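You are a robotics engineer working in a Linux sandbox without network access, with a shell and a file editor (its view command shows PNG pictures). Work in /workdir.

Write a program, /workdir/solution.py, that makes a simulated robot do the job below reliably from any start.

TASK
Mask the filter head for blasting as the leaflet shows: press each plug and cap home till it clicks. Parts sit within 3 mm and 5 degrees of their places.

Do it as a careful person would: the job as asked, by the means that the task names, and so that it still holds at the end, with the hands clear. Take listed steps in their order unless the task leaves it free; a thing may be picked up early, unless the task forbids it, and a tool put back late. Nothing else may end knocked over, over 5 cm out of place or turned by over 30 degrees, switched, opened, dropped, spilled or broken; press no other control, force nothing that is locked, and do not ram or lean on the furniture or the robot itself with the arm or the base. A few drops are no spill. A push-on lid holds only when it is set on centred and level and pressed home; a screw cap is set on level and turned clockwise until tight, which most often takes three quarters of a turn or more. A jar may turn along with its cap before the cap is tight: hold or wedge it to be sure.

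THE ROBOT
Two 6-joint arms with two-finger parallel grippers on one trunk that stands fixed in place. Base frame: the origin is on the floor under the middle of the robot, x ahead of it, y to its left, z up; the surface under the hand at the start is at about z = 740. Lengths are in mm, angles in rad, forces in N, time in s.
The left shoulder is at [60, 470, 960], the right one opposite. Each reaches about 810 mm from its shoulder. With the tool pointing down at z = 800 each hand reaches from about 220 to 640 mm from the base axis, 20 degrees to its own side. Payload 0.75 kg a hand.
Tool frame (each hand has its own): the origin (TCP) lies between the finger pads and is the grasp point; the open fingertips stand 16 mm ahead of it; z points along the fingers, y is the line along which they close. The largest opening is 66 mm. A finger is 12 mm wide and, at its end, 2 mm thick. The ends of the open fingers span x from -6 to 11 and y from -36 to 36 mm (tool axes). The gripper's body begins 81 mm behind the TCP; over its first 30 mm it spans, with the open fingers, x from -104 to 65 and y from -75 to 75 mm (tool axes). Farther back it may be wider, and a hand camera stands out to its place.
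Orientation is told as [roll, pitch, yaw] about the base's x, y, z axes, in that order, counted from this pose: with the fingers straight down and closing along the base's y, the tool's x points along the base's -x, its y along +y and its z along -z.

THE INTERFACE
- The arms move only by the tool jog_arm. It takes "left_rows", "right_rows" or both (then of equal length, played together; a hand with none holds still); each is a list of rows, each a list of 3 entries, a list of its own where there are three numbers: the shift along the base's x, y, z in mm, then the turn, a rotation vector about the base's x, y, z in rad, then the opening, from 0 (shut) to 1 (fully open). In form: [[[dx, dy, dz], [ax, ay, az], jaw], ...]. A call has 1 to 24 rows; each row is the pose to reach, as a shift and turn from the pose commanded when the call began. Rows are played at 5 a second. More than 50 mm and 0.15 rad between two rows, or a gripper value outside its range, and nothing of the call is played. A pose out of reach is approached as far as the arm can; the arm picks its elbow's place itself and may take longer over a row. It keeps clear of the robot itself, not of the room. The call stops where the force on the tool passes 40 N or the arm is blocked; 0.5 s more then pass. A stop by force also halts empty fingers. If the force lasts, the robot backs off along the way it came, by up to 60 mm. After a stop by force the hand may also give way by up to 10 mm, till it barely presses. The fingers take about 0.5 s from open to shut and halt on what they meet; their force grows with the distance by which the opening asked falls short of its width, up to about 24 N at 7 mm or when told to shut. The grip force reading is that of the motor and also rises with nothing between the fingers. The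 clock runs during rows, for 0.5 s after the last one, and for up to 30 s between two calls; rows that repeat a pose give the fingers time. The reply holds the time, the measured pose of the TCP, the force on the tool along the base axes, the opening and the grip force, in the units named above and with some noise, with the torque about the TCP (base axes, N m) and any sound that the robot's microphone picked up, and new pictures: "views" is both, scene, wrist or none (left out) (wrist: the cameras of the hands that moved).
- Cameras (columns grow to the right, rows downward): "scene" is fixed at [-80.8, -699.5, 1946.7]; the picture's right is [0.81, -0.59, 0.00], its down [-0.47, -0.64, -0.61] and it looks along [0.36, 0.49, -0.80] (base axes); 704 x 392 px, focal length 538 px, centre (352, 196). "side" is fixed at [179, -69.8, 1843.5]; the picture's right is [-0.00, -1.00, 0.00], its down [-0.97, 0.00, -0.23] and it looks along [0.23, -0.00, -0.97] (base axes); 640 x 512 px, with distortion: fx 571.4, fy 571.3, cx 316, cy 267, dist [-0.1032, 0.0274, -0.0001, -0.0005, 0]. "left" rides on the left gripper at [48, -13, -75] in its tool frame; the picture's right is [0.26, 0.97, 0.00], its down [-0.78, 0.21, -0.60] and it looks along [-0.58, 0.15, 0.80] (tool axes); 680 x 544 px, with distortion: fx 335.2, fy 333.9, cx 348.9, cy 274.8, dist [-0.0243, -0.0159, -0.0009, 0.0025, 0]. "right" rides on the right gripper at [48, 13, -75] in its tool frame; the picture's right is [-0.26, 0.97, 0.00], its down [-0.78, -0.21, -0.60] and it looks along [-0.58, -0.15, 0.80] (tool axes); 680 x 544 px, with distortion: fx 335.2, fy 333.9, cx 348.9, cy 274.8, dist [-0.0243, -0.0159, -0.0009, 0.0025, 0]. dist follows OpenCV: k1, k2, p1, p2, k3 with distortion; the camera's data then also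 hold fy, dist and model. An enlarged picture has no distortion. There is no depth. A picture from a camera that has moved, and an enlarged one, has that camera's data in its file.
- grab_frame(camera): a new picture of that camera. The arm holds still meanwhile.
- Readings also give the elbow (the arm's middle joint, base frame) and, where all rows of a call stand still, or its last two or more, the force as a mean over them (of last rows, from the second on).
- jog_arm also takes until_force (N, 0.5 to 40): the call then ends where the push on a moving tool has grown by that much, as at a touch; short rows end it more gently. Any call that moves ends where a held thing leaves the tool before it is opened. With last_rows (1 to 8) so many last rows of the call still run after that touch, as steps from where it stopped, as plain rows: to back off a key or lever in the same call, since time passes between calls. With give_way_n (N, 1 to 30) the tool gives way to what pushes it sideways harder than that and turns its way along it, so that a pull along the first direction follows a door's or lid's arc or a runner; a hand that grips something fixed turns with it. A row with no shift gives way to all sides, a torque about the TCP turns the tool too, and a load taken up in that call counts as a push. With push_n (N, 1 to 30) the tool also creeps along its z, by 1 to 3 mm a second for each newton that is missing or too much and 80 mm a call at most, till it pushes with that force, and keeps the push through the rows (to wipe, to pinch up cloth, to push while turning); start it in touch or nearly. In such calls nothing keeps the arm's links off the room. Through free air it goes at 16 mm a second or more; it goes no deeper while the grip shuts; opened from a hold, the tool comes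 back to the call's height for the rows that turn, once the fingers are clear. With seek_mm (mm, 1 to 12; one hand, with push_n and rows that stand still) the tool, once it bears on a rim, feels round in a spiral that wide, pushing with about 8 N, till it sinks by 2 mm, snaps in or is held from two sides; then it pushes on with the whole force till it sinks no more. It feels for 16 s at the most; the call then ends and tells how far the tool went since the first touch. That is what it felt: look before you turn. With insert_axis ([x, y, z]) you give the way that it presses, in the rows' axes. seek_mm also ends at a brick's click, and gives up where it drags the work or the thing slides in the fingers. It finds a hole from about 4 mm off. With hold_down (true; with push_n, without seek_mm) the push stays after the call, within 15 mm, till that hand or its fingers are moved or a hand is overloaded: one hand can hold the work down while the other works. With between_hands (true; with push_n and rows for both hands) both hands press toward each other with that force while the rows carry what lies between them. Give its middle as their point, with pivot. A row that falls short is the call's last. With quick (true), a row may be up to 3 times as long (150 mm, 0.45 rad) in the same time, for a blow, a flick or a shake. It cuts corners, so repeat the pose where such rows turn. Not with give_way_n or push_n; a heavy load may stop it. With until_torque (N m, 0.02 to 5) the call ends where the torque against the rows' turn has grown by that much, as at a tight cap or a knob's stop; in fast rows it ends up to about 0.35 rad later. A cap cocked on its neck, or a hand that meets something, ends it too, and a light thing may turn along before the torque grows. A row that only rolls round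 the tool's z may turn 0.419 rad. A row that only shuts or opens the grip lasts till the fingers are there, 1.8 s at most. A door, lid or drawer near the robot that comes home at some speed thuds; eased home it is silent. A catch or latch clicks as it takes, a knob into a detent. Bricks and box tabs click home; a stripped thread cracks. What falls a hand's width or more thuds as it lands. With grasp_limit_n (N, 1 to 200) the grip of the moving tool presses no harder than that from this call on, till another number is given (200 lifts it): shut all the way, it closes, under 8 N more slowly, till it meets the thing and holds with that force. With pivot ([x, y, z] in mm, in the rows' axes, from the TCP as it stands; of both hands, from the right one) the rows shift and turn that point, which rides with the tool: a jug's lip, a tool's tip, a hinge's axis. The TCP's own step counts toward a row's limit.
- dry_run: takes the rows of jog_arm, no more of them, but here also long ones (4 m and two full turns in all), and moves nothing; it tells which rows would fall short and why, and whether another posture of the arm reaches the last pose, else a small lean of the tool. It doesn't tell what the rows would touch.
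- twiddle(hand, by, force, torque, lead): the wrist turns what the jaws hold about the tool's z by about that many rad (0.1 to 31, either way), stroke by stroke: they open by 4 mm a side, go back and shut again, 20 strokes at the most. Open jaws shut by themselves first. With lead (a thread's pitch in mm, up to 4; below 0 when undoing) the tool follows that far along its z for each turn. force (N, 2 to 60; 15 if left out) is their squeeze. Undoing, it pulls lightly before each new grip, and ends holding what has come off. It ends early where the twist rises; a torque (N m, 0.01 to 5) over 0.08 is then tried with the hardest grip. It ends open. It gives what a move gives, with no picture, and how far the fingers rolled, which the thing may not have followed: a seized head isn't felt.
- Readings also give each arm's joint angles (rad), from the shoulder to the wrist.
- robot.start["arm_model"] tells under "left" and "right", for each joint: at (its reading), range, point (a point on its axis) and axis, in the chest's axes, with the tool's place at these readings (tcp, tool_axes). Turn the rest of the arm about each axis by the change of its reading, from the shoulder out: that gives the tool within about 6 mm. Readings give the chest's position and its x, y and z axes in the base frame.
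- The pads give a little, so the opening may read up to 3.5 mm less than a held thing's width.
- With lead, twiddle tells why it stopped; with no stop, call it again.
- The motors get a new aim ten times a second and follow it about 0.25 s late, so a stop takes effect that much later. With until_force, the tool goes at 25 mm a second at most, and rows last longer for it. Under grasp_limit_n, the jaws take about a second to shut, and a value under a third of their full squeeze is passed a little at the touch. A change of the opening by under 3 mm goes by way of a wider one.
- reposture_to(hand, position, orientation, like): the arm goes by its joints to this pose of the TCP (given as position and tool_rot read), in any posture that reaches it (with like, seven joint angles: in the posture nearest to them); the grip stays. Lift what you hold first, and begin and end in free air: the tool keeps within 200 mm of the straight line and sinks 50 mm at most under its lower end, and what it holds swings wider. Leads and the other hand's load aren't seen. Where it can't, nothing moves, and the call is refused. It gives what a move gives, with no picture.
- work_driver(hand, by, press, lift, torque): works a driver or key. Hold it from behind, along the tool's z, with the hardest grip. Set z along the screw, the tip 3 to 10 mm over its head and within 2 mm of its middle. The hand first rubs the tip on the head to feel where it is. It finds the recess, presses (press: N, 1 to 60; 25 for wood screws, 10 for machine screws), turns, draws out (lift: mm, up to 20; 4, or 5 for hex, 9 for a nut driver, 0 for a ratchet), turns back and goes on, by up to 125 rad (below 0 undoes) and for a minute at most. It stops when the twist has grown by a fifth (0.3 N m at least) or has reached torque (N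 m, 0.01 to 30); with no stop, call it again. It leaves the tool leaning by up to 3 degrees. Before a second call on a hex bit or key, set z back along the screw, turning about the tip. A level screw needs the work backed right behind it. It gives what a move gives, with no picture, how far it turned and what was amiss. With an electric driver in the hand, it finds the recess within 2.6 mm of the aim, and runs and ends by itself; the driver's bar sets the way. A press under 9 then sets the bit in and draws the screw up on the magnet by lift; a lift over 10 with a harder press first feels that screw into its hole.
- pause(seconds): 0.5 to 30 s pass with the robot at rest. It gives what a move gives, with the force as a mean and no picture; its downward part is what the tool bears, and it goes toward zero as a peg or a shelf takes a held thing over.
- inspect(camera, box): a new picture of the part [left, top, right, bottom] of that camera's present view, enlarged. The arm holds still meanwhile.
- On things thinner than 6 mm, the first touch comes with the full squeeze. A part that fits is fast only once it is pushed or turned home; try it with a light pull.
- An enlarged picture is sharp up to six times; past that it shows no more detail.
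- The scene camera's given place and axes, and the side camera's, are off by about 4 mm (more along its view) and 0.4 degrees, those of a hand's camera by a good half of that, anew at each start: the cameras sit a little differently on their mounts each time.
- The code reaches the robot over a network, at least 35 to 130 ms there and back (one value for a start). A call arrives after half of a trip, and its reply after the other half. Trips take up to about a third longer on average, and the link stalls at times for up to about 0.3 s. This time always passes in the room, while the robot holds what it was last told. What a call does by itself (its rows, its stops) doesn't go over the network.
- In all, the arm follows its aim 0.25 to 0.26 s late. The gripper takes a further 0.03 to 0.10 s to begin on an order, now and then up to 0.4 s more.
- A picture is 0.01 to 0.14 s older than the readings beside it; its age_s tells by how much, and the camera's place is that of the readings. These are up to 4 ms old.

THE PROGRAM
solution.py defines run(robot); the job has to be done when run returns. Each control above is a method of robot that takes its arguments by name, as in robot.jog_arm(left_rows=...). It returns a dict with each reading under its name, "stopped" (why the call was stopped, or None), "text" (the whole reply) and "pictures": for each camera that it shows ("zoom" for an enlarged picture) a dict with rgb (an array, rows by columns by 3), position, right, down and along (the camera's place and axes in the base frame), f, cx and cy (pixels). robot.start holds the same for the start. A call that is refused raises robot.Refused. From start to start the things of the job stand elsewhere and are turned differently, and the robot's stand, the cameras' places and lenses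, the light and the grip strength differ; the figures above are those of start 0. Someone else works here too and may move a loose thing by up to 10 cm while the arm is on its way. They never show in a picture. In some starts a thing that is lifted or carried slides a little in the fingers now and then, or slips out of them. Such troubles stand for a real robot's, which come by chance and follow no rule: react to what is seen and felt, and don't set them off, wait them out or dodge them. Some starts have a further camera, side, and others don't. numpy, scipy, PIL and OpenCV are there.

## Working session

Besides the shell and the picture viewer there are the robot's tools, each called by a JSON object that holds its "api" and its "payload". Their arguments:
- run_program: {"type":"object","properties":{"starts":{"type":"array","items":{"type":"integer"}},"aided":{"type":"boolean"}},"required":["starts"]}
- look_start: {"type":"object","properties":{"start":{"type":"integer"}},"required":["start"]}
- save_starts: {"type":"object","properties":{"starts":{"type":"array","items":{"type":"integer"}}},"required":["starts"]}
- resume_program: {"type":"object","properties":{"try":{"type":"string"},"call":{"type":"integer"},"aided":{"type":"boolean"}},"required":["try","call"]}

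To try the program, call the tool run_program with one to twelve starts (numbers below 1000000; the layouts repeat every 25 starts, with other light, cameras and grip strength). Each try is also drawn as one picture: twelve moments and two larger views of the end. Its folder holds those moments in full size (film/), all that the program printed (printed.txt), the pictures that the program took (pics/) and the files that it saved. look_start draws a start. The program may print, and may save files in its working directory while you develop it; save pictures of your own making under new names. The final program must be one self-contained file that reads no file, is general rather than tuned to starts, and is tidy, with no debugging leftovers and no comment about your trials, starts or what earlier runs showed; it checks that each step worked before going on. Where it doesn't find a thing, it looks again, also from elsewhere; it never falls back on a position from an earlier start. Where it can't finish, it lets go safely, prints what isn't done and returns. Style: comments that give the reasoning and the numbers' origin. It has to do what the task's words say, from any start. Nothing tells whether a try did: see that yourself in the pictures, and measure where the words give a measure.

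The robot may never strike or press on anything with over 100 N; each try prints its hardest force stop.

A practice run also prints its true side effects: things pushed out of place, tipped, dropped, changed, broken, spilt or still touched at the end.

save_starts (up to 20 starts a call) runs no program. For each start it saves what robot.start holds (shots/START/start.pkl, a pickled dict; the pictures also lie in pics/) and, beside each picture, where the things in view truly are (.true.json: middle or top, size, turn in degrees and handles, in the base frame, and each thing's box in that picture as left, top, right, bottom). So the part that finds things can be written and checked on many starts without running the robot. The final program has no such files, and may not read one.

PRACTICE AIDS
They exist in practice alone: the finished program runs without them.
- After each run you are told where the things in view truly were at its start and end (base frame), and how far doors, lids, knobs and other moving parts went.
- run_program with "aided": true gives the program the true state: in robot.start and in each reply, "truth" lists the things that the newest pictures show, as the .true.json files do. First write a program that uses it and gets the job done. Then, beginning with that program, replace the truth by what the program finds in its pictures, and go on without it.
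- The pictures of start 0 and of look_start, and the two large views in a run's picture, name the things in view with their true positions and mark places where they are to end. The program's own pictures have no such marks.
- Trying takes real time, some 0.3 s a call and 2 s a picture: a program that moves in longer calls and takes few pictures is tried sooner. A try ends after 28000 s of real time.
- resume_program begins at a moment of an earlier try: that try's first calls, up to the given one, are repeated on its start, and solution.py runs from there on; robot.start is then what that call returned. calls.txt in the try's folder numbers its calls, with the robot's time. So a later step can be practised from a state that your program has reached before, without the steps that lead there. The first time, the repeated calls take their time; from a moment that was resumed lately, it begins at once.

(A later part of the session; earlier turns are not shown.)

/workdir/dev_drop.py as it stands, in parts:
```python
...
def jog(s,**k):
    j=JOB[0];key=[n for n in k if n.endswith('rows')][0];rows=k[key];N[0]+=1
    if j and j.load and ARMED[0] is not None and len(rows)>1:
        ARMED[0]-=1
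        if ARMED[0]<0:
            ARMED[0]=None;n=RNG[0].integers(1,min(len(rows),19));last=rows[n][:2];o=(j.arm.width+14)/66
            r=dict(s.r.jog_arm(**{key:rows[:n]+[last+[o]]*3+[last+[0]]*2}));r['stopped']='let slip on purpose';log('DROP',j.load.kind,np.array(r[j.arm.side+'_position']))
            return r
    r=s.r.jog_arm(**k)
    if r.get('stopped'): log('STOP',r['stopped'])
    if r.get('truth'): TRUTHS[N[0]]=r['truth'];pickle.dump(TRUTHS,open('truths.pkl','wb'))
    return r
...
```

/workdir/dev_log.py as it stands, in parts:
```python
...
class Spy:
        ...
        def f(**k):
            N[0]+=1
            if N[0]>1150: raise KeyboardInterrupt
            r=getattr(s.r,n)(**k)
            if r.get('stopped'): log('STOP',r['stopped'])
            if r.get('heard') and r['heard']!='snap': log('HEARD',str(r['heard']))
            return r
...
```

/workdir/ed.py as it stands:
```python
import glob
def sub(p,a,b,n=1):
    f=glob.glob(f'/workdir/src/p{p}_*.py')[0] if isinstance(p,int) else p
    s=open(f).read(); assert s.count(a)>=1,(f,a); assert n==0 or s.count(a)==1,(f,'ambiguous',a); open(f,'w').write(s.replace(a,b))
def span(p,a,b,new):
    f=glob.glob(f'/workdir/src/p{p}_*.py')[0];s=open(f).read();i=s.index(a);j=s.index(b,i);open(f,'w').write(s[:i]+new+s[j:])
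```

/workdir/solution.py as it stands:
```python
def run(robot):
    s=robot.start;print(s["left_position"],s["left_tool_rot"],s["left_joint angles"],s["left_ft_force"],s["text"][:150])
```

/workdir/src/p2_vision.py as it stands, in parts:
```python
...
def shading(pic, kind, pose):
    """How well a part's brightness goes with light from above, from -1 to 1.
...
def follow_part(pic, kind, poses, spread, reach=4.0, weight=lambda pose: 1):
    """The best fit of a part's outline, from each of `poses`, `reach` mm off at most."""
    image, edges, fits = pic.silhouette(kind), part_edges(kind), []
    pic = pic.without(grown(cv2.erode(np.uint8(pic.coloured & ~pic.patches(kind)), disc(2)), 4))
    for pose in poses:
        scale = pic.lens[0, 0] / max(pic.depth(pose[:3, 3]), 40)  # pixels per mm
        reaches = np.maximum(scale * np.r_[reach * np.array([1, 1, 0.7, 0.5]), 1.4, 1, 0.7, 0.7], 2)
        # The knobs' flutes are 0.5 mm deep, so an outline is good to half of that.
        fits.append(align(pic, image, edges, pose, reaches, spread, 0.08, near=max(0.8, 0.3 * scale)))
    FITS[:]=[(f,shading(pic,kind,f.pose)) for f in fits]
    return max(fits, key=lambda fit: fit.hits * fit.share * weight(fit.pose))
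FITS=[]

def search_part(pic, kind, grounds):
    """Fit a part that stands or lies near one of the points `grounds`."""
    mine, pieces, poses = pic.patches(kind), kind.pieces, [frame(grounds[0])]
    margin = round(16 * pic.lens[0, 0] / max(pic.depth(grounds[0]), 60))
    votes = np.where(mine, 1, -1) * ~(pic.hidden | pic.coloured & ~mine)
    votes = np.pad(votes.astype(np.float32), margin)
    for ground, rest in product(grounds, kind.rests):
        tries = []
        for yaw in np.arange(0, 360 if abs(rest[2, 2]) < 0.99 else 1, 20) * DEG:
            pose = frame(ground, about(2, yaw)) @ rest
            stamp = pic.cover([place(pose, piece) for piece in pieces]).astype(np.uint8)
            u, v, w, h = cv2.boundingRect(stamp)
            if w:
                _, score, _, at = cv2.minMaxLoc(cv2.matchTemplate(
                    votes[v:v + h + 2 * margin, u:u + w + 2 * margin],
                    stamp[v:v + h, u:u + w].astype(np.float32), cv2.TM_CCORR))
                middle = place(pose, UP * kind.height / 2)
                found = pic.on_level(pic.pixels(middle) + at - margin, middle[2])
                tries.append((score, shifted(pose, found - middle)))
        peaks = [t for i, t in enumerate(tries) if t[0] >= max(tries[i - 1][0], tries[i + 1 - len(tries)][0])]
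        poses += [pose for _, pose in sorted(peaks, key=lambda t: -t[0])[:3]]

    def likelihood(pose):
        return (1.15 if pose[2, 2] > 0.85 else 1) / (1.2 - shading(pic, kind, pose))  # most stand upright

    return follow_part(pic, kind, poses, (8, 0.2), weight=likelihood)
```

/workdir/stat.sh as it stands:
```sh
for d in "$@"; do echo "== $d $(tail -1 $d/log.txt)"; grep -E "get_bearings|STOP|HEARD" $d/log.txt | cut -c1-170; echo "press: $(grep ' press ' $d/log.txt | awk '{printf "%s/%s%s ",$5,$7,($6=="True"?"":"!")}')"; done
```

```bash
cd /workdir && cp -r src bak/src028 && python - <<'E'
from ed import *
sub(2,"    FITS[:]=[(f,shading(pic,kind,f.pose)) for f in fits]\n","")
sub(2,"FITS=[]\n\ndef search_part","\n\ndef search_part")
sub('dev_drop.py',"rows=k[key];N[0]+=1\n","rows=k[key];N[0]+=1\n    if N[0]>1300: raise KeyboardInterrupt\n")
E
cat src/p*.py dev_log.py > solution.py; timeout 550 python t4.py
```

```text
yellow spigot cap [(0, np.float64(-0.0)), (90, np.float64(23.5)), (180, np.float64(21.0))]
blue plug [(0, np.float64(-0.0)), (63, np.float64(10.5)), (112, np.float64(21.5)), (180, np.float64(32.0))]
green plug [(0, np.float64(-0.0)), (65, np.float64(6.7)), (105, np.float64(15.8)), (180, np.float64(32.0))]
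orange plug [(0, np.float64(-0.0)), (65, np.float64(4.0)), (101, np.float64(11.9)), (180, np.float64(32.0))]
red stud cap [(0, np.float64(-0.0)), (90, np.float64(8.0)), (180, np.float64(24.0))]
3 extra b [ 772. -610.]
4 extra b [ 783. -520.]
5 extra o [ 485. -151.]
12 extra b [ 759. -521.]
13 extra b [ 764. -482.]
22 extra b [ 756. -476.]
26 extra b [ 764. -388.]
35 extra b [ 763. -441.]
36 extra b [ 775. -667.]
39 miss g [455. 254.]
40 miss g [325. 346.]
2504 extra b [ 784. -524.]
25007 extra b [ 805. -479.]
('side', 'scene') [ 6.4 12.3 19.5] noblock 1 11 [ 3.4  1.1 -0.4] [6.  4.6 1.1]
8 miss g [396. 294.] miss g [274. 116.]
10 miss o [354. 206.]
12 miss g [342. -24.] miss o [352.  99.]
22 extra b [ 756. -476.]
24 miss o [429. 495.]
26 miss o [551. -51.]
28 miss b [502. 303.]
34 miss g [479. 428.]
36 extra b [ 779. -660.]
38 miss o [681. 191.]
40 miss g [325. 346.] miss o [381. 454.]
5005 miss g [266. 278.]
25007 extra b [ 805. -479.]
100009 miss g [697. 163.]
777713 miss b [396. 455.] miss o [681. 192.]
('scene',) [ 6.8 15.2 23.3] noblock 6 5 [ 6.3 19.7 -0.4] [ 5.3 38.3  1. ]
```

{"api": "run_program", "payload": {"starts": [56,66,69,73,74,64,72,52,31,63,53,50]}}

```text
start 56: the program ran to its end; ended at 763 s after 456 calls; force stops 0; side effects: none; picture: runs/029_start56/film.png
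truly, at the start (base frame, mm): filter head middle [573.0, -7.0, 761.0], turned -80.0 degrees; yellow spigot cap middle [410.0, -79.0, 750.0], turned 41.0 degrees; blue masking plug middle [363.0, 345.0, 756.0], turned 118.0 degrees; blue masking plug middle [616.0, 293.0, 756.0], turned 15.0 degrees; green masking plug middle [674.0, 206.0, 756.0], turned 11.0 degrees; green masking plug middle [398.0, 330.0, 751.0], turned 110.0 degrees; green masking plug middle [332.0, 61.0, 756.0], turned 124.0 degrees; orange masking plug middle [395.0, -11.0, 756.0], turned -71.0 degrees; orange masking plug middle [404.0, 436.0, 756.0], turned 92.0 degrees; red stud cap middle [334.0, -239.0, 752.0], turned 128.0 degrees; red stud cap middle [559.0, -179.0, 752.0], turned -156.0 degrees; red stud cap middle [499.0, -274.0, 752.0], turned -37.0 degrees; red stud cap middle [609.0, -254.0, 752.0], turned 71.0 degrees; plug block middle [515.0, 272.0, 749.0], turned -92.0 degrees
truly, at the end (base frame, mm): filter head middle [572.0, -8.0, 761.0], turned -80.0 degrees; yellow spigot cap middle [572.0, -8.0, 777.0], turned 65.0 degrees; blue masking plug middle [585.0, -80.0, 781.0], turned 53.0 degrees; blue masking plug middle [559.0, 65.0, 781.0], turned -3.0 degrees; green masking plug middle [629.0, 2.0, 781.0], turned -52.0 degrees; green masking plug middle [617.0, 49.0, 781.0], turned -135.0 degrees; green masking plug middle [633.0, -46.0, 781.0], turned 30.0 degrees; orange masking plug middle [523.0, -47.0, 781.0], turned -84.0 degrees; orange masking plug middle [513.0, 13.0, 781.0], turned 81.0 degrees; red stud cap middle [612.0, 103.0, 777.0], turned 150.0 degrees; red stud cap middle [497.0, 83.0, 777.0], turned 160.0 degrees; red stud cap middle [532.0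, -118.0, 777.0], turned -30.0 degrees; red stud cap middle [647.0, -98.0, 777.0], turned 136.0 degrees; plug block middle [515.0, 272.0, 749.0], turned -92.0 degrees
After 5 parts: the green plug has moved
All plugs and caps are home.

start 66: the program ran to its end; ended at 636 s after 384 calls; force stops 0; side effects: none; picture: runs/029_start66/film.png
truly, at the start (base frame, mm): filter head middle [396.0, 172.0, 761.0], turned 5.0 degrees; yellow spigot cap middle [644.0, -133.0, 750.0], turned -27.0 degrees; blue masking plug middle [647.0, 257.0, 756.0], turned -129.0 degrees; blue masking plug middle [403.0, 341.0, 756.0], turned 144.0 degrees; green masking plug middle [544.0, 579.0, 751.0], turned -174.0 degrees; green masking plug middle [678.0, 490.0, 756.0], turned 56.0 degrees; green masking plug middle [425.0, 402.0, 756.0], turned -71.0 degrees; orange masking plug middle [632.0, 442.0, 756.0], turned -26.0 degrees; orange masking plug middle [652.0, 317.0, 756.0], turned 174.0 degrees; red stud cap middle [430.0, 38.0, 752.0], turned 178.0 degrees; red stud cap middle [662.0, 61.0, 752.0], turned 179.0 degrees; red stud cap middle [676.0, 157.0, 752.0], turned 27.0 degrees; red stud cap middle [500.0, -108.0, 752.0], turned 58.0 degrees; plug block middle [536.0, 432.0, 749.0], turned -90.0 degrees
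truly, at the end (base frame, mm): filter head middle [396.0, 172.0, 761.0], turned 5.0 degrees; yellow spigot cap middle [396.0, 172.0, 777.0], turned 30.0 degrees; blue masking plug middle [470.0, 178.0, 781.0], turned -148.0 degrees; blue masking plug middle [322.0, 166.0, 781.0], turned 109.0 degrees; green masking plug middle [439.0, 230.0, 781.0], turned 1.0 degrees; green masking plug middle [391.0, 230.0, 781.0], turned 16.0 degrees; green masking plug middle [343.0, 222.0, 781.0], turned -78.0 degrees; orange masking plug middle [430.0, 120.0, 781.0], turned -74.0 degrees; orange masking plug middle [371.0, 115.0, 781.0], turned 139.0 degrees; red stud cap middle [289.0, 221.0, 777.0], turned -173.0 degrees; red stud cap middle [493.0, 239.0, 777.0], turned 82.0 degrees; red stud cap middle [502.0, 123.0, 777.0], turned 57.0 degrees; red stud cap middle [299.0, 106.0, 777.0], turned 82.0 degrees; plug block middle [536.0, 432.0, 749.0], turned -90.0 degrees
All plugs and caps are home.

start 69: the program ran to its end; ended at 668 s after 411 calls; force stops 0; side effects: none; picture: runs/029_start69/film.png
truly, at the start (base frame, mm): filter head middle [418.0, -3.0, 761.0], turned 59.0 degrees; yellow spigot cap middle [482.0, -287.0, 750.0], turned 47.0 degrees; blue masking plug middle [331.0, 211.0, 756.0], turned -94.0 degrees; blue masking plug middle [424.0, 177.0, 755.0], turned -78.0 degrees; green masking plug middle [653.0, 258.0, 756.0], turned -6.0 degrees; green masking plug middle [376.0, 273.0, 756.0], turned 113.0 degrees; green masking plug middle [394.0, 198.0, 756.0], turned 111.0 degrees; orange masking plug middle [591.0, 20.0, 756.0], turned 51.0 degrees; orange masking plug middle [423.0, 482.0, 756.0], turned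 -155.0 degrees; red stud cap middle [581.0, -169.0, 752.0], turned 14.0 degrees; red stud cap middle [486.0, -404.0, 752.0], turned 45.0 degrees; red stud cap middle [623.0, -87.0, 752.0], turned -13.0 degrees; red stud cap middle [594.0, -330.0, 752.0], turned 7.0 degrees; plug block middle [536.0, 282.0, 749.0], turned -90.0 degrees
truly, at the end (base frame, mm): filter head middle [418.0, -3.0, 761.0], turned 59.0 degrees; yellow spigot cap middle [418.0, -3.0, 777.0], turned 76.0 degrees; blue masking plug middle [456.0, 61.0, 781.0], turned -98.0 degrees; blue masking plug middle [381.0, -67.0, 781.0], turned -178.0 degrees; green masking plug middle [396.0, 66.0, 781.0], turned -38.0 degrees; green masking plug middle [368.0, 26.0, 781.0], turned 110.0 degrees; green masking plug middle [347.0, -17.0, 781.0], turned 97.0 degrees; orange masking plug middle [450.0, -57.0, 781.0], turned 39.0 degrees; orange masking plug middle [481.0, -5.0, 781.0], turned 112.0 degrees; red stud cap middle [420.0, 114.0, 777.0], turned 53.0 degrees; red stud cap middle [416.0, -120.0, 777.0], turned 82.0 degrees; red stud cap middle [520.0, 55.0, 777.0], turned 22.0 degrees; red stud cap middle [316.0, -61.0, 777.0], turned 48.0 degrees; plug block middle [536.0, 282.0, 749.0], turned -90.0 degrees
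All plugs and caps are home.

start 73: the program ran to its end; ended at 738 s after 466 calls; force stops 0; side effects: none; picture: runs/029_start73/film.png
truly, at the start (base frame, mm): filter head middle [518.0, -63.0, 761.0], turned -3.0 degrees; yellow spigot cap middle [492.0, -202.0, 750.0], turned 169.0 degrees; blue masking plug middle [607.0, 270.0, 756.0], turned -14.0 degrees; blue masking plug middle [369.0, 83.0, 756.0], turned -68.0 degrees; green masking plug middle [549.0, 454.0, 756.0], turned 117.0 degrees; green masking plug middle [630.0, 117.0, 756.0], turned 71.0 degrees; green masking plug middle [573.0, 56.0, 756.0], turned -176.0 degrees; orange masking plug middle [535.0, 124.0, 749.0], turned 48.0 degrees; orange masking plug middle [370.0, 443.0, 756.0], turned -117.0 degrees; red stud cap middle [398.0, -282.0, 752.0], turned -57.0 degrees; red stud cap middle [445.0, -281.0, 752.0], turned -61.0 degrees; red stud cap middle [360.0, -110.0, 752.0], turned 165.0 degrees; red stud cap middle [629.0, -294.0, 752.0], turned -43.0 degrees; plug block middle [496.0, 269.0, 749.0], turned -82.0 degrees
truly, at the end (base frame, mm): filter head middle [517.0, -64.0, 761.0], turned -3.0 degrees; yellow spigot cap middle [517.0, -64.0, 777.0], turned 174.0 degrees; blue masking plug middle [443.0, -59.0, 781.0], turned -44.0 degrees; blue masking plug middle [591.0, -68.0, 781.0], turned -86.0 degrees; green masking plug middle [472.0, -7.0, 781.0], turned 72.0 degrees; green masking plug middle [520.0, -6.0, 781.0], turned 73.0 degrees; green masking plug middle [568.0, -13.0, 781.0], turned 178.0 degrees; orange masking plug middle [484.0, -117.0, 781.0], turned 102.0 degrees; orange masking plug middle [544.0, -120.0, 781.0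], turned -132.0 degrees; red stud cap middle [412.0, -116.0, 777.0], turned -40.0 degrees; red stud cap middle [419.0, 0.0, 777.0], turned -41.0 degrees; red stud cap middle [616.0, -128.0, 777.0], turned 179.0 degrees; red stud cap middle [622.0, -12.0, 777.0], turned 24.0 degrees; plug block middle [496.0, 269.0, 749.0], turned -82.0 degrees
After 6 parts: as the orange plug sits in the fingers, its place is out of reach
All plugs and caps are home.

start 74: the program ran to its end; ended at 702 s after 408 calls; force stops 0; side effects: none; picture: runs/029_start74/film.png
truly, at the start (base frame, mm): filter head middle [543.0, 19.0, 761.0], turned -72.0 degrees; yellow spigot cap middle [439.0, -176.0, 750.0], turned -127.0 degrees; blue masking plug middle [371.0, 367.0, 756.0], turned 55.0 degrees; blue masking plug middle [563.0, 350.0, 758.0], turned 53.0 degrees; green masking plug middle [388.0, 153.0, 756.0], turned -28.0 degrees; green masking plug middle [369.0, 255.0, 751.0], turned -100.0 degrees; green masking plug middle [620.0, 206.0, 756.0], turned -158.0 degrees; orange masking plug middle [604.0, 251.0, 756.0], turned -179.0 degrees; orange masking plug middle [429.0, 495.0, 749.0], turned 140.0 degrees; red stud cap middle [687.0, -169.0, 752.0], turned 176.0 degrees; red stud cap middle [586.0, -262.0, 752.0], turned 51.0 degrees; red stud cap middle [404.0, -108.0, 752.0], turned 137.0 degrees; red stud cap middle [353.0, -229.0, 752.0], turned 134.0 degrees; plug block middle [486.0, 332.0, 749.0], turned -90.0 degrees; leaflet middle [792.0, 75.0, 873.0], turned -88.0 degrees
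truly, at the end (base frame, mm): filter head middle [543.0, 19.0, 761.0], turned -72.0 degrees; yellow spigot cap middle [543.0, 19.0, 777.0], turned -60.0 degrees; blue masking plug middle [520.0, 89.0, 781.0], turned 42.0 degrees; blue masking plug middle [565.0, -51.0, 781.0], turned -5.0 degrees; green masking plug middle [579.0, 81.0, 781.0], turned -54.0 degrees; green masking plug middle [609.0, -10.0, 781.0], turned 94.0 degrees; green masking plug middle [598.0, 37.0, 781.0], turned 162.0 degrees; orange masking plug middle [500.0, -26.0, 781.0], turned 142.0 degrees; orange masking plug middle [481.0, 31.0, 781.0], turned -174.0 degrees; red stud cap middle [629.0, -60.0, 777.0], turned 171.0 degrees; red stud cap middle [456.0, 98.0, 777.0], turned 44.0 degrees; red stud cap middle [567.0, 134.0, 777.0], turned 166.0 degrees; red stud cap middle [519.0, -96.0, 777.0], turned 133.0 degrees; plug block middle [485.0, 332.0, 749.0], turned -90.0 degrees
All plugs and caps are home.

start 64: the program ran to its end; ended at 688 s after 414 calls; force stops 0; side effects: none; picture: runs/029_start64/film.png
truly, at the start (base frame, mm): filter head middle [538.0, -30.0, 761.0], turned -70.0 degrees; yellow spigot cap middle [570.0, -253.0, 750.0], turned -27.0 degrees; blue masking plug middle [708.0, 250.0, 756.0], turned 156.0 degrees; blue masking plug middle [601.0, 201.0, 756.0], turned 116.0 degrees; green masking plug middle [350.0, 216.0, 756.0], turned -57.0 degrees; green masking plug middle [455.0, 254.0, 763.0], turned -90.0 degrees; green masking plug middle [382.0, 88.0, 756.0], turned 47.0 degrees; orange masking plug middle [349.0, -56.0, 756.0], turned 131.0 degrees; orange masking plug middle [396.0, 391.0, 756.0], turned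 23.0 degrees; red stud cap middle [410.0, -209.0, 752.0], turned 85.0 degrees; red stud cap middle [630.0, -402.0, 752.0], turned 177.0 degrees; red stud cap middle [597.0, -446.0, 752.0], turned 77.0 degrees; red stud cap middle [432.0, -335.0, 752.0], turned -62.0 degrees; plug block middle [486.0, 231.0, 749.0], turned -90.0 degrees
truly, at the end (base frame, mm): filter head middle [538.0, -30.0, 761.0], turned -70.0 degrees; yellow spigot cap middle [538.0, -30.0, 777.0], turned -5.0 degrees; blue masking plug middle [563.0, -100.0, 781.0], turned 54.0 degrees; blue masking plug middle [512.0, 39.0, 781.0], turned 105.0 degrees; green masking plug middle [592.0, -10.0, 781.0], turned 31.0 degrees; green masking plug middle [572.0, 34.0, 781.0], turned -142.0 degrees; green masking plug middle [605.0, -56.0, 781.0], turned 28.0 degrees; orange masking plug middle [497.0, -78.0, 781.0], turned 116.0 degrees; orange masking plug middle [476.0, -21.0, 781.0], turned 33.0 degrees; red stud cap middle [519.0, -146.0, 777.0], turned 79.0 degrees; red stud cap middle [628.0, -106.0, 777.0], turned -146.0 degrees; red stud cap middle [557.0, 86.0, 777.0], turned 148.0 degrees; red stud cap middle [448.0, 45.0, 777.0], turned 16.0 degrees; plug block middle [486.0, 232.0, 749.0], turned -90.0 degrees
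All plugs and caps are home.

start 72: the program ran to its end; ended at 609 s after 375 calls; force stops 0; side effects: none; picture: runs/029_start72/film.png
truly, at the start (base frame, mm): filter head middle [379.0, 17.0, 761.0], turned -125.0 degrees; yellow spigot cap middle [315.0, -215.0, 750.0], turned -119.0 degrees; blue masking plug middle [583.0, 415.0, 756.0], turned -30.0 degrees; blue masking plug middle [282.0, 222.0, 756.0], turned 50.0 degrees; green masking plug middle [636.0, 282.0, 756.0], turned -43.0 degrees; green masking plug middle [565.0, 33.0, 756.0], turned 33.0 degrees; green masking plug middle [278.0, 297.0, 756.0], turned -92.0 degrees; orange masking plug middle [514.0, 275.0, 763.0], turned -2.0 degrees; orange masking plug middle [588.0, -69.0, 756.0], turned 162.0 degrees; red stud cap middle [617.0, -319.0, 752.0], turned -75.0 degrees; red stud cap middle [486.0, -195.0, 752.0], turned 6.0 degrees; red stud cap middle [539.0, -129.0, 752.0], turned 67.0 degrees; red stud cap middle [525.0, -359.0, 752.0], turned 50.0 degrees; plug block middle [486.0, 281.0, 749.0], turned -90.0 degrees
truly, at the end (base frame, mm): filter head middle [379.0, 17.0, 761.0], turned -125.0 degrees; yellow spigot cap middle [379.0, 17.0, 777.0], turned -123.0 degrees; blue masking plug middle [422.0, 77.0, 781.0], turned -69.0 degrees; blue masking plug middle [336.0, -43.0, 781.0], turned 25.0 degrees; green masking plug middle [426.0, -17.0, 781.0], turned -77.0 degrees; green masking plug middle [395.0, -53.0, 781.0], turned 20.0 degrees; green masking plug middle [451.0, 25.0, 781.0], turned -57.0 degrees; orange masking plug middle [317.0, 25.0, 781.0], turned -40.0 degrees; orange masking plug middle [351.0, 73.0, 781.0], turned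 -170.0 degrees; red stud cap middle [391.0, 134.0, 777.0], turned -56.0 degrees; red stud cap middle [367.0, -100.0, 777.0], turned 21.0 degrees; red stud cap middle [485.0, 67.0, 777.0], turned 66.0 degrees; red stud cap middle [273.0, -32.0, 777.0], turned 118.0 degrees; plug block middle [483.0, 282.0, 749.0], turned -90.0 degrees
All plugs and caps are home.

start 52: the program ran to its end; ended at 639 s after 395 calls; force stops 0; side effects: none; picture: runs/029_start52/film.png
truly, at the start (base frame, mm): filter head middle [571.0, -8.0, 761.0], turned -88.0 degrees; yellow spigot cap middle [482.0, -188.0, 750.0], turned 28.0 degrees; blue masking plug middle [504.0, 448.0, 756.0], turned 77.0 degrees; blue masking plug middle [314.0, 307.0, 756.0], turned 173.0 degrees; green masking plug middle [668.0, 396.0, 756.0], turned -34.0 degrees; green masking plug middle [416.0, 150.0, 756.0], turned 81.0 degrees; green masking plug middle [396.0, 33.0, 756.0], turned -140.0 degrees; orange masking plug middle [557.0, 434.0, 756.0], turned 167.0 degrees; orange masking plug middle [654.0, 151.0, 756.0], turned 5.0 degrees; red stud cap middle [576.0, -249.0, 752.0], turned -89.0 degrees; red stud cap middle [451.0, -55.0, 752.0], turned -40.0 degrees; red stud cap middle [636.0, -326.0, 752.0], turned 168.0 degrees; red stud cap middle [707.0, -214.0, 752.0], turned 0.0 degrees
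truly, at the end (base frame, mm): filter head middle [570.0, -8.0, 761.0], turned -88.0 degrees; yellow spigot cap middle [570.0, -8.0, 777.0], turned 115.0 degrees; blue masking plug middle [572.0, -82.0, 781.0], turned -10.0 degrees; blue masking plug middle [567.0, 66.0, 781.0], turned 113.0 degrees; green masking plug middle [622.0, 42.0, 781.0], turned -102.0 degrees; green masking plug middle [625.0, -54.0, 781.0], turned 52.0 degrees; green masking plug middle [628.0, -6.0, 781.0], turned 145.0 degrees; orange masking plug middle [514.0, 20.0, 781.0], turned 134.0 degrees; orange masking plug middle [516.0, -40.0, 781.0], turned -11.0 degrees; red stud cap middle [515.0, -112.0, 777.0], turned -74.0 degrees; red stud cap middle [624.0, 96.0, 777.0], turned -25.0 degrees; red stud cap middle [631.0, -108.0, 777.0], turned -157.0 degrees; red stud cap middle [508.0, 92.0, 777.0], turned 36.0 degrees; plug block middle [536.0, 281.0, 749.0], turned -90.0 degrees
All plugs and caps are home.

start 31: the program ran to its end; ended at 831 s after 486 calls; force stops 0; side effects: none; picture: runs/029_start31/film.png
truly, at the start (base frame, mm): filter head middle [573.0, -7.0, 761.0], turned -80.0 degrees; yellow spigot cap middle [410.0, -79.0, 750.0], turned 41.0 degrees; blue masking plug middle [363.0, 345.0, 756.0], turned 118.0 degrees; blue masking plug middle [616.0, 293.0, 756.0], turned 15.0 degrees; green masking plug middle [674.0, 206.0, 756.0], turned 11.0 degrees; green masking plug middle [398.0, 330.0, 751.0], turned 110.0 degrees; green masking plug middle [332.0, 61.0, 756.0], turned 124.0 degrees; orange masking plug middle [395.0, -11.0, 756.0], turned -71.0 degrees; orange masking plug middle [404.0, 436.0, 756.0], turned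 92.0 degrees; red stud cap middle [334.0, -239.0, 752.0], turned 128.0 degrees; red stud cap middle [559.0, -179.0, 752.0], turned -156.0 degrees; red stud cap middle [499.0, -274.0, 752.0], turned -37.0 degrees; red stud cap middle [609.0, -254.0, 752.0], turned 71.0 degrees; plug block middle [515.0, 272.0, 749.0], turned -92.0 degrees
truly, at the end (base frame, mm): filter head middle [572.0, -7.0, 761.0], turned -80.0 degrees; yellow spigot cap middle [572.0, -7.0, 777.0], turned 71.0 degrees; blue masking plug middle [585.0, -80.0, 781.0], turned 78.0 degrees; blue masking plug middle [559.0, 66.0, 781.0], turned -13.0 degrees; green masking plug middle [617.0, 49.0, 781.0], turned -13.0 degrees; green masking plug middle [629.0, 3.0, 781.0], turned -174.0 degrees; green masking plug middle [634.0, -45.0, 781.0], turned 44.0 degrees; orange masking plug middle [523.0, -46.0, 781.0], turned -81.0 degrees; orange masking plug middle [513.0, 13.0, 781.0], turned 75.0 degrees; red stud cap middle [612.0, 103.0, 777.0], turned 142.0 degrees; red stud cap middle [647.0, -98.0, 777.0], turned 146.0 degrees; red stud cap middle [533.0, -118.0, 777.0], turned -22.0 degrees; red stud cap middle [497.0, 83.0, 777.0], turned 156.0 degrees; plug block middle [515.0, 272.0, 749.0], turned -92.0 degrees
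After 4 parts: the fingers don't get down to the green plug
All plugs and caps are home.

start 63: the program ran to its end; ended at 688 s after 414 calls; force stops 0; side effects: none; picture: runs/029_start63/film.png
truly, at the start (base frame, mm): filter head middle [402.0, -2.0, 761.0], turned 150.0 degrees; yellow spigot cap middle [483.0, -235.0, 750.0], turned -5.0 degrees; blue masking plug middle [397.0, 455.0, 756.0], turned -90.0 degrees; blue masking plug middle [295.0, 226.0, 756.0], turned -9.0 degrees; green masking plug middle [342.0, 347.0, 756.0], turned -169.0 degrees; green masking plug middle [635.0, 225.0, 756.0], turned 6.0 degrees; green masking plug middle [338.0, 169.0, 756.0], turned 21.0 degrees; orange masking plug middle [621.0, 178.0, 756.0], turned -157.0 degrees; orange masking plug middle [681.0, 191.0, 756.0], turned 51.0 degrees; red stud cap middle [530.0, -402.0, 752.0], turned -75.0 degrees; red stud cap middle [322.0, -270.0, 752.0], turned 120.0 degrees; red stud cap middle [566.0, -307.0, 752.0], turned 104.0 degrees; red stud cap middle [469.0, -468.0, 752.0], turned 25.0 degrees; leaflet middle [740.0, -82.0, 873.0], turned -80.0 degrees; plug block middle [486.0, 281.0, 749.0], turned -90.0 degrees
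truly, at the end (base frame, mm): filter head middle [402.0, -2.0, 761.0], turned 150.0 degrees; yellow spigot cap middle [402.0, -2.0, 777.0], turned 14.0 degrees; blue masking plug middle [466.0, -39.0, 781.0], turned 165.0 degrees; blue masking plug middle [338.0, 34.0, 781.0], turned -21.0 degrees; green masking plug middle [373.0, -53.0, 781.0], turned -157.0 degrees; green masking plug middle [417.0, -73.0, 781.0], turned -30.0 degrees; green masking plug middle [334.0, -26.0, 781.0], turned 14.0 degrees; orange masking plug middle [403.0, 60.0, 781.0], turned 174.0 degrees; orange masking plug middle [455.0, 31.0, 781.0], turned 12.0 degrees; red stud cap middle [342.0, 98.0, 777.0], turned -33.0 degrees; red stud cap middle [462.0, -103.0, 777.0], turned 115.0 degrees; red stud cap middle [519.0, -2.0, 777.0], turned 133.0 degrees; red stud cap middle [285.0, -3.0, 777.0], turned 101.0 degrees; plug block middle [486.0, 281.0, 749.0], turned -90.0 degrees
After 5 parts: the fingers have missed the green plug
All plugs and caps are home.

start 53: the program ran to its end; ended at 656 s after 398 calls; force stops 0; side effects: none; picture: runs/029_start53/film.png
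truly, at the start (base frame, mm): filter head middle [495.0, -150.0, 761.0], turned -90.0 degrees; yellow spigot cap middle [442.0, -471.0, 750.0], turned 149.0 degrees; blue masking plug middle [623.0, -13.0, 756.0], turned 129.0 degrees; blue masking plug middle [502.0, 303.0, 756.0], turned 155.0 degrees; green masking plug middle [328.0, -46.0, 756.0], turned 152.0 degrees; green masking plug middle [634.0, 45.0, 756.0], turned -130.0 degrees; green masking plug middle [629.0, -121.0, 756.0], turned -167.0 degrees; orange masking plug middle [330.0, -132.0, 756.0], turned -113.0 degrees; orange masking plug middle [340.0, -183.0, 756.0], turned -18.0 degrees; red stud cap middle [483.0, -312.0, 752.0], turned 158.0 degrees; red stud cap middle [556.0, -319.0, 752.0], turned 2.0 degrees; red stud cap middle [589.0, -404.0, 752.0], turned 97.0 degrees; red stud cap middle [361.0, -281.0, 752.0], turned 28.0 degrees; plug block middle [486.0, 131.0, 749.0], turned -90.0 degrees
truly, at the end (base frame, mm): filter head middle [495.0, -150.0, 761.0], turned -90.0 degrees; yellow spigot cap middle [495.0, -150.0, 777.0], turned 175.0 degrees; blue masking plug middle [495.0, -224.0, 781.0], turned -157.0 degrees; blue masking plug middle [495.0, -76.0, 781.0], turned 51.0 degrees; green masking plug middle [549.0, -198.0, 781.0], turned 116.0 degrees; green masking plug middle [549.0, -102.0, 781.0], turned -142.0 degrees; green masking plug middle [553.0, -150.0, 781.0], turned -180.0 degrees; orange masking plug middle [440.0, -180.0, 781.0], turned -124.0 degrees; orange masking plug middle [440.0, -120.0, 781.0], turned -32.0 degrees; red stud cap middle [437.0, -252.0, 777.0], turned 170.0 degrees; red stud cap middle [553.0, -252.0, 777.0], turned 12.0 degrees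; red stud cap middle [553.0, -48.0, 777.0], turned 126.0 degrees; red stud cap middle [437.0, -48.0, 777.0], turned 32.0 degrees
After 2 parts: something is in the hand's way
All plugs and caps are home.

start 50: the program ran to its end; ended at 619 s after 376 calls; force stops 0; side effects: none; picture: runs/029_start50/film.png
truly, at the start (base frame, mm): filter head middle [455.0, -17.0, 761.0], turned 171.0 degrees; yellow spigot cap middle [585.0, -256.0, 750.0], turned 173.0 degrees; blue masking plug middle [549.0, 365.0, 756.0], turned 63.0 degrees; blue masking plug middle [361.0, 178.0, 756.0], turned -175.0 degrees; green masking plug middle [378.0, 285.0, 756.0], turned -27.0 degrees; green masking plug middle [638.0, 335.0, 756.0], turned -76.0 degrees; green masking plug middle [674.0, 257.0, 756.0], turned 12.0 degrees; orange masking plug middle [619.0, -91.0, 756.0], turned -23.0 degrees; orange masking plug middle [670.0, 116.0, 756.0], turned 106.0 degrees; red stud cap middle [517.0, -142.0, 752.0], turned 88.0 degrees; red stud cap middle [469.0, -520.0, 752.0], turned 52.0 degrees; red stud cap middle [555.0, -418.0, 752.0], turned -112.0 degrees; red stud cap middle [417.0, -260.0, 752.0], turned -158.0 degrees; plug block middle [536.0, 231.0, 749.0], turned -90.0 degrees
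truly, at the end (base frame, mm): filter head middle [455.0, -17.0, 761.0], turned 171.0 degrees; yellow spigot cap middle [455.0, -17.0, 777.0], turned -161.0 degrees; blue masking plug middle [528.0, -29.0, 781.0], turned -29.0 degrees; blue masking plug middle [382.0, -5.0, 781.0], turned 176.0 degrees; green masking plug middle [399.0, -63.0, 781.0], turned -79.0 degrees; green masking plug middle [446.0, -74.0, 781.0], turned -114.0 degrees; green masking plug middle [494.0, -78.0, 781.0], turned -25.0 degrees; orange masking plug middle [434.0, 42.0, 781.0], turned -7.0 degrees; orange masking plug middle [493.0, 32.0, 781.0], turned 35.0 degrees; red stud cap middle [565.0, 24.0, 777.0], turned 31.0 degrees; red stud cap middle [345.0, -58.0, 777.0], turned 121.0 degrees; red stud cap middle [363.0, 56.0, 777.0], turned -67.0 degrees; red stud cap middle [546.0, -91.0, 777.0], turned -170.0 degrees; plug block middle [536.0, 231.0, 749.0], turned -90.0 degrees
All plugs and caps are home.
```

```bash
cd /workdir; for s in 56 31 63 53 73; do echo "=== $s"; grep -n -B14 -A6 "PRINT After" runs/029_start$s/log.txt | cut -c1-230; done
```

```text
=== 56
167-204   alight = [-1.5 -0.1 -2.7]
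168-205   alight = [-0.2 -0.2 -0.1]
169-209   press = None 24.9 True 4
170-210   grip 27.6 27.7 [ 0.1 -0. -0. ]
171-212   see_head = True Fit<581.8 0.0 740.3 t0.1> 289 0.90
172-212   follow_part = Fit<626.0 56.9 764.9 t0.9> 90 0.75
173-212   follow_part = Fit<625.9 56.9 765.2 t0.4> 75 0.62
174-212 > advance green plug
175-212   route = Move 3.5 left <671.8 211.8 776.4 t130.0> q[-0.6 1. 1.1 1.1 0.6 -1.6] -> (0, 58) <638.9 10.2 765.1 t0.1>
176-214   follow_part = Fit<684.1 214.6 737.4 t1.2> 97 0.78
177-214   route = Move 3.5 left <673.3 213.2 776.4 t130.0> q[-0.5 1. 1.2 1.2 0.4 -1.5] -> (0, 58) <638.9 10.2 765.1 t0.1>
178-214 > pick g<680.3 213.4 740.0 t0.0> <673.3 213.2 776.4 t130.0>
179-216   alight = [-1.9 -0.2 -1.9]
180-217   follow_part = Fit<680.3 213.4 740.0 t0.0> 0 0.00
181:217 PRINT After 5 parts: the green plug has moved
182-217 > recover
183-220   grip 66.0 66.0 [-0.7 -0. -0.8]
184-228   find_head = True Fit<574.0 9.7 743.3 t0.5> 547 0.83
185-228   survey = (. .) head <573.9 9.5 740.0 t0.0> block <512.5 288.0 740.0 t0.0> leaf <760.0 40.0 740.0 t0.0> (g<680.3 213.4 740.0 t0.0> g<690.8 313.3 740.0 t0.0> o<395.9 5.4 740.0 t0.0> o<402.2 452.6 740.0 t0.0> r<611.4 -236.0
186-228 > advance green plug
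187-228   route = Move 2.7 left <685.1 311.3 777.0 t135.0> q[-0.4 1. 1.2 1. 0.6 -1.5] -> (0, 58) <631.1 19.6 765.0 t0.0>
=== 31
137-166   see_head = True Fit<567.5 -1.2 740.2 t0.1> 330 0.90
138-166   follow_part = Fit<628.4 -39.9 765.0 t0.5> 89 0.75
139-166   follow_part = Fit<632.4 -37.4 765.5 t11.2> 69 0.59
140-166 > advance green plug
141-166   route = Move 1.7 left <396.1 331.5 777.8 t145.0> q[-0.7 0.5 2. 0.8 0.9 -2.4] -> (-48, 54) <613.0 55.2 765.0 t0.1>
142-171   follow_part = Fit<418.2 336.6 752.3 t103.7> 95 0.72
143-171   route = Move 11.3 left <381.2 331.9 755.6 t138.4> q[-0.7 0.5 2.4 1.9 0.6 0.6] -> None <385.0 60.0 740.0 t0.0>
144-174   follow_part = Fit<419.3 333.4 749.6 t103.7> 102 0.79
145-174   route = Move 11.3 left <381.2 331.2 755.6 t138.4> q[-0.7 0.5 2.4 1.9 0.6 0.6] -> None <385.0 60.0 740.0 t0.0>
146-174 > pick g<416.7 332.8 755.8 t105.5> <381.2 331.2 755.6 t138.4>
147-176   alight = [ 0.4 -2.5 -0.5]
148-177   follow_part = Fit<417.0 332.5 755.8 t105.1> 118 0.87
149-178   alight = [-0.2 0.9 0.5]
150-180   lower = None [-4. 3. 1.6]
151:180 PRINT After 4 parts: the fingers don't get down to the green plug
152-180 > recover
153-183   grip 66.0 65.9 [-0.1 -0.4 1.1]
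154-191   find_head = True Fit<581.5 -3.1 755.4 t0.5> 660 0.88
155-191   survey = (. .) head <581.3 -3.2 740.0 t0.0> block <520.8 274.7 740.0 t0.0> leaf <752.0 32.0 740.0 t0.0> (g<417.0 332.5 755.8 t105.1> g<681.5 209.8 740.0 t0.0> o<404.2 -8.4 740.0 t0.0> o<411.6 439.9 740.0 t0.0> r<619.5 -2
156-191 > advance green plug
157-191   route = Move 1.2 left <676.6 210.7 777.4 t140.0> q[-0.5 1. 1.1 0.4 0.4 -0.6] -> (-48, 54) <626.3 53.3 765.0 t0.0>
=== 63
141-165   follow_part = Fit<334.0 -28.6 764.8 t0.7> 87 0.76
142-165   follow_part = Fit<333.9 -28.7 765.0 t0.5> 84 0.74
143-165 > advance green plug
144-165   route = Move 0.1 left <342.4 359.2 778.5 t165.0> q[-0.5 0.3 2.4 0.6 0.4 -1.6] -> (0, 58) <373.9 -56.2 765.0 t0.0>
145-167   follow_part = Fit<345.0 345.3 737.7 t1.5> 96 0.88
146-167   route = Move 0.1 left <343.8 344.6 778.5 t165.0> q[-0.6 0.3 2.4 0.6 0.4 -1.5] -> (0, 58) <373.9 -56.2 765.0 t0.0>
147-167 > pick g<343.6 344.5 740.0 t0.0> <343.8 344.6 778.5 t165.0>
148-169   alight = [ 2.4 -1.6 0.4]
149-170   follow_part = Fit<343.9 345.2 739.5 t0.4> 96 0.86
150-171   alight = [-1.3 1.4 -0.1]
151-172   alight = [-0. 0.3 0.2]
152-174   lower = None [-1.1 0.1 -0.7]
153-175   grip 0.0 0.0 [ 0.3 -0.5 0. ]
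154-176   grip 27.6 28.1 [-0. 0. -0.]
155:176 PRINT After 5 parts: the fingers have missed the green plug
156-176 > recover
157-179   grip 66.0 66.0 [0.1 0.2 1.1]
158-186   find_head = True Fit<403.8 -4.9 738.4 t0.3> 563 0.94
159-186   survey = (. .) head <403.7 -5.0 740.0 t0.0> block <484.8 276.9 740.0 t0.0> leaf <656.0 -88.0 740.0 t0.0> (g<344.1 345.2 739.6 t0.4> g<392.5 418.3 740.0 t0.0> o<626.7 194.2 740.0 t0.0> r<572.7 -301.3 740.0 t0.0> r<326.0 -
160-186 > advance green plug
161-186   route = Move 0.6 left <392.6 418.0 778.5 t165.0> q[-0. 0.3 2.3 -0.5 0.5 1.5] -> (0, 58) <375.0 -55.4 765.0 t0.0>
=== 53
49-66   follow_part = Fit<496.7 -74.4 781.9 t0.8> 80 0.85
50-67   alight = [ 1. 0.7 -2.1]
51-68   alight = [-1. 0.1 0.5]
52-69   alight = [ 0.2 -0.5 -0.4]
53-73   press = None 25.1 True 4
54-74   grip 33.2 33.7 [-0.2 0.5 -0.3]
55-76   see_head = True Fit<497.8 -148.6 740.2 t0.1> 355 0.89
56-76   follow_part = Fit<497.5 -73.5 765.3 t1.3> 99 0.77
57-76   follow_part = Fit<499.4 -75.2 763.7 t1.6> 89 0.68
58-76 > advance blue plug
59-76   route = Move 6.1 right <624.5 -18.4 776.4 t130.0> q[ 0.6 1.2 0.8 0.6 0.4 -0.7] -> (74, 0) <497.0 -222.5 765.1 t0.0>
60-81   follow_part = Fit<624.6 -10.4 739.5 t0.4> 103 0.80
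61-81   route = Move 4.0 right <619.4 -14.6 777.0 t135.0> q[ 0.7 1.2 0.8 -0. 0.4 0. ] -> (74, 0) <497.0 -222.5 765.1 t0.0>
62-81 > pick b<624.1 -10.9 740.0 t0.0> <619.4 -14.6 777.0 t135.0>
63:83 PRINT After 2 parts: something is in the hand's way
64-83 > recover
65-86   grip 66.0 65.8 [ 0.3 -0.3 0.3]
66-94   find_head = True Fit<502.6 -150.8 736.7 t0.4> 808 0.91
67-94   survey = (. .) head <502.6 -150.7 740.0 t0.0> block <494.0 130.8 740.0 t0.0> leaf <696.0 -240.0 740.0 t0.0> (b<624.1 -10.9 740.0 t0.0> g<634.8 -121.9 740.0 t0.0> g<641.0 44.1 740.0 t0.0> g<335.0 -45.7 740.0 t0.0> o<346.8 -
68-94 > advance blue plug
69-94   route = Move 4.2 right <618.0 -14.2 776.4 t130.0> q[ 0.7 1.1 0.9 -0.6 0.3 0.7] -> (74, 0) <502.5 -224.7 765.0 t0.0>
=== 73
193-216   route = Move 2.6 left <372.6 443.0 777.4 t140.0> q[ 0.3 0.5 2.1 -0.7 1. 2.6] -> (-30, -55) <475.5 -116.3 764.9 t0.1>
194-219   follow_part = Fit<359.4 435.2 737.7 t3.1> 99 0.82
195-219   route = Move 2.7 left <360.2 442.3 777.4 t140.0> q[ 0.3 0.5 2.2 -0.8 1. 2.6] -> (-30, -55) <475.5 -116.3 764.9 t0.1>
196-219 > pick o<359.7 437.3 740.0 t0.0> <360.2 442.3 777.4 t140.0>
197-221   alight = [-1.4 1.4 0.2]
198-222   follow_part = Fit<360.2 439.8 740.6 t1.9> 104 0.84
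199-223   alight = [ 1. -0.7 -1.6]
200-224   alight = [2.1 0.4 0.6]
201-225   alight = [ 0.6 0.7 -0.3]
202-227   lower = None [0.4 0.1 0.7]
203-228   grip 0.0 11.4 [-0.2 -0.1 -0.6]
204-230   follow_part = Fit<358.8 439.5 808.5 t1.3> 63 0.82
205-230   see_load = None <19.4 0.8 32.2 t143.2> 11.4
206-230 > fit (-30 -55)
207:230 PRINT After 6 parts: as the orange plug sits in the fingers, its place is out of reach
208-230 > recover
209-233   follow_part = Fit<364.2 441.5 819.8 t2.0> 65 0.81
210-233   see_load = None <19.4 0.8 32.2 t143.1> 11.4
211-233 > set_down
212-235   alight = [-0.1 1.3 -2.6]
213-242   grip 24.6 24.6 [-0.7 0.6 -1.1]
```

```bash
cd /workdir && bash stat.sh runs/029_* | grep -v get_bearings
```

```text
== runs/029_start31 486 real s 1083.0
press: 26.1/10 25.1/4 24.9/4 25.1/4 24.6/4 24.6/4 24.3/4 25.1/4 25.0/6 24.6/8 25.0/8 25.4/4 
== runs/029_start50 376 real s 912.7
press: 26.2/8 24.9/4 24.4/4 25.2/4 24.3/6 24.5/4 24.6/4 25.1/1 26.2/4 25.7/6 25.7/6 25.0/8 
== runs/029_start52 395 real s 913.3
press: 26.1/8 24.9/4 24.5/6 24.7/4 24.9/4 24.6/6 24.7/4 24.6/4 25.4/6 24.6/6 24.7/8 25.1/6 
== runs/029_start53 398 real s 937.9
press: 26.1/10 25.1/4 24.9/4 25.5/4 25.1/6 24.6/4 24.7/1 25.6/1 25.0/8 25.1/10 25.5/6 25.0/6 
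== runs/029_start56 456 real s 1013.5
press: 26.0/10 24.8/4 24.8/6 25.1/4 24.9/4 24.6/4 24.6/4 24.9/4 24.9/6 24.9/6 25.0/8 25.6/4 
== runs/029_start63 414 real s 977.7
press: 28.0/6 25.0/4 24.9/4 24.8/4 24.9/4 25.3/4 24.9/4 25.1/4 25.5/6 25.7/8 24.9/6 25.2/8 
== runs/029_start64 414 real s 969.9
press: 26.3/10 25.0/4 24.6/1 25.0/4 24.9/1 24.0/6 24.6/4 24.8/4 25.5/8 25.4/8 24.8/8 24.9/6 
== runs/029_start66 384 real s 941.4
press: 26.3/8 24.8/4 24.6/4 25.3/1 25.7/4 26.0/4 24.9/4 24.6/4 26.2/6 24.8/4 25.0/10 25.1/8 
== runs/029_start69 411 real s 954.1
press: 26.0/6 24.9/4 24.8/4 25.1/4 24.8/1 25.3/4 24.9/4 24.5/4 25.2/8 25.4/8 25.3/8 25.3/6 
== runs/029_start72 375 real s 909.2
press: 25.8/8 24.7/4 24.4/1 25.2/4 24.8/4 25.7/1 23.8/6 24.5/1 25.3/6 26.0/6 25.5/6 32.9/6 25.4/8 
== runs/029_start73 466 real s 1036.0
press: 25.9/6 24.8/4 24.7/6 25.5/1 24.7/4 24.8/6 24.2/4 23.7/8 25.3/8 25.6/8 23.5/6 24.8/8 24.9/10 27.7/10 
== runs/029_start74 408 real s 974.0
press: 26.3/8 25.0/4 24.8/4 25.1/4 24.6/1 25.1/4 25.0/1 24.9/4 24.9/6 26.8/6 25.1/8 24.7/10 
```

```bash
cd /workdir && grep -B16 -A22 "press = None 32.9" runs/029_start72/log.txt | cut -c1-200; echo; sed -n 80,86p runs/029_start53/calls.txt | cut -c1-400; grep get_bearings runs/029_start53/log.txt; ls runs/029_start53; grep -A22 "^94 > advance" runs/029_start53/log.txt | cut -c1-200
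```

```text
311   see_load = None <12.0 -0.1 25.5 t145.4> 14.9
312   alight = [-0.6 -1.2 -1.7]
313   alight = [-0.8 -0.7 -1.6]
314   alight = [0.1 1.1 2. ]
315   alight = [ 1. -0.5 0. ]
316   alight = [-1.3 -2.6 -3.9]
317   alight = [ 0.8 0.2 -0.7]
324   press = None 25.5 True 6
325   grip 28.0 28.0 [0.4 1.3 0.6]
327   see_head = True Fit<382.5 20.2 738.3 t1.0> 66 0.94
327   follow_part = Fit<486.7 70.7 764.8 t3.4> 94 0.68
327   follow_part = Fit<485.6 69.6 767.6 t2.9> 102 0.75
328   grip 0.0 0.0 [-0.3 -0. 1.2]
329   alight = [0.5 1.3 2.6]
330   alight = [-0.8 -1.2 -2.1]
331   alight = [ 0.8 0.3 -0.1]
332   press = None 32.9 True 6
334   see_head = True Fit<381.9 18.3 739.4 t0.6> 66 0.92
334   follow_part = Fit<486.3 69.5 765.0 t4.1> 94 0.67
334   follow_part = Fit<485.1 68.6 767.7 t2.5> 94 0.69
334 > advance red stud cap
334   route = Move 0.7 right <614.0 -315.1 769.8 t145.0> q[ 0.2 0.8 1.5 0.8 0.4 -1.2] -> (-102, -58) <389.8 134.2 765.4 t0.4>
336   follow_part = Fit<621.8 -310.2 733.3 t6.0> 123 0.89
336   route = Move 0.7 right <613.6 -315.9 769.8 t145.0> q[ 0.2 0.8 1.6 0.8 0.4 -1.2] -> (-102, -58) <389.8 134.2 765.4 t0.4>
336 > pick r<616.8 -313.5 740.0 t0.0> <613.6 -315.9 769.8 t145.0>
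338   alight = [-1.5 1.2 -1.4]
339   follow_part = Fit<619.6 -311.7 738.6 t1.0> 126 0.89
340   alight = [ 2.3 -1.4 -0. ]
341   alight = [-0.5 0.7 0.5]
343   lower = None [-2.7 -0.2 -1.4]
344   grip 0.0 15.3 [0.6 0.1 0.8]
346   follow_part = Fit<619.0 -309.2 811.4 t1.6> 76 0.89
346   see_load = None <11.1 0.5 26.8 t146.2> 15.3
346 > fit (-102 -58)
349   see_head = True Fit<382.6 19.2 742.5 t0.4> 140 0.89
351   alight = [-0.9 -0.7 -3.9]
352   see_head = True Fit<381.1 19.6 741.0 t0.3> 118 0.90
352   follow_part = Fit<389.6 135.3 788.2 t0.6> 60 0.70
353   alight = [0.1 0.5 1.8]

80 159.7 s jog_arm
81 160.5 s jog_arm
82 164.3 s jog_arm
83 166.3 s jog_arm
84 167.3 s jog_arm
85 168.1 s reposture_to
86 169.3 s jog_arm
13   get_bearings = None right [-1. 0.2 -0.4 2.5 0.9 -0.2] True <496.6 -147.9 739.9 t0.3>
50   get_bearings = None left [-1.2 0.2 -0.2 3.4 -1.1 -3.4] True <497.7 -149.5 740.1 t0.1>
calls.txt
film
film.png
log.txt
pics
pics.pkl
printed.txt
solution.py
94 > advance blue plug
94   route = Move 4.2 right <618.0 -14.2 776.4 t130.0> q[ 0.7 1.1 0.9 -0.6 0.3 0.7] -> (74, 0) <502.5 -224.7 765.0 t0.0>
97   follow_part = Fit<625.6 -12.3 739.2 t0.3> 110 0.86
97   route = Move 3.7 right <620.3 -18.3 776.4 t130.0> q[ 0.6 1.2 0.8 0.7 0.4 -0.8] -> (74, 0) <502.5 -224.7 765.0 t0.0>
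97 > pick b<624.5 -12.8 740.0 t0.0> <620.3 -18.3 776.4 t130.0>
99   alight = [-2.8 -0.3 -3.7]
100   follow_part = Fit<622.8 -11.6 740.2 t0.5> 105 0.78
101   alight = [-1.7 1. -1.1]
102   alight = [-0.6 -0.9 -2.2]
104   lower = None [-0.7 -1.8 0.5]
105   grip 0.0 20.4 [0.2 0. 0.1]
107   follow_part = Fit<622.8 -11.1 815.9 t0.6> 88 0.86
107   see_load = None <22.5 -0.3 30.4 t130.5> 20.4
107 > fit (74 0)
109   see_head = True Fit<494.2 -148.8 741.2 t0.4> 453 0.84
111   alight = [-1.3 -0.4 -3.6]
112   see_head = True Fit<493.6 -148.8 740.1 t0.1> 380 0.74
112   follow_part = Fit<490.7 -223.6 780.3 t1.6> 73 0.80
113   alight = [1. 0.6 0.1]
114   alight = [ 0.1 0.4 -0.5]
118   press = None 24.9 True 4
119   grip 33.2 33.7 [-1.1 -0.9 -1.8]
121   see_head = True Fit<493.2 -149.0 740.0 t0.1> 478 0.78
```

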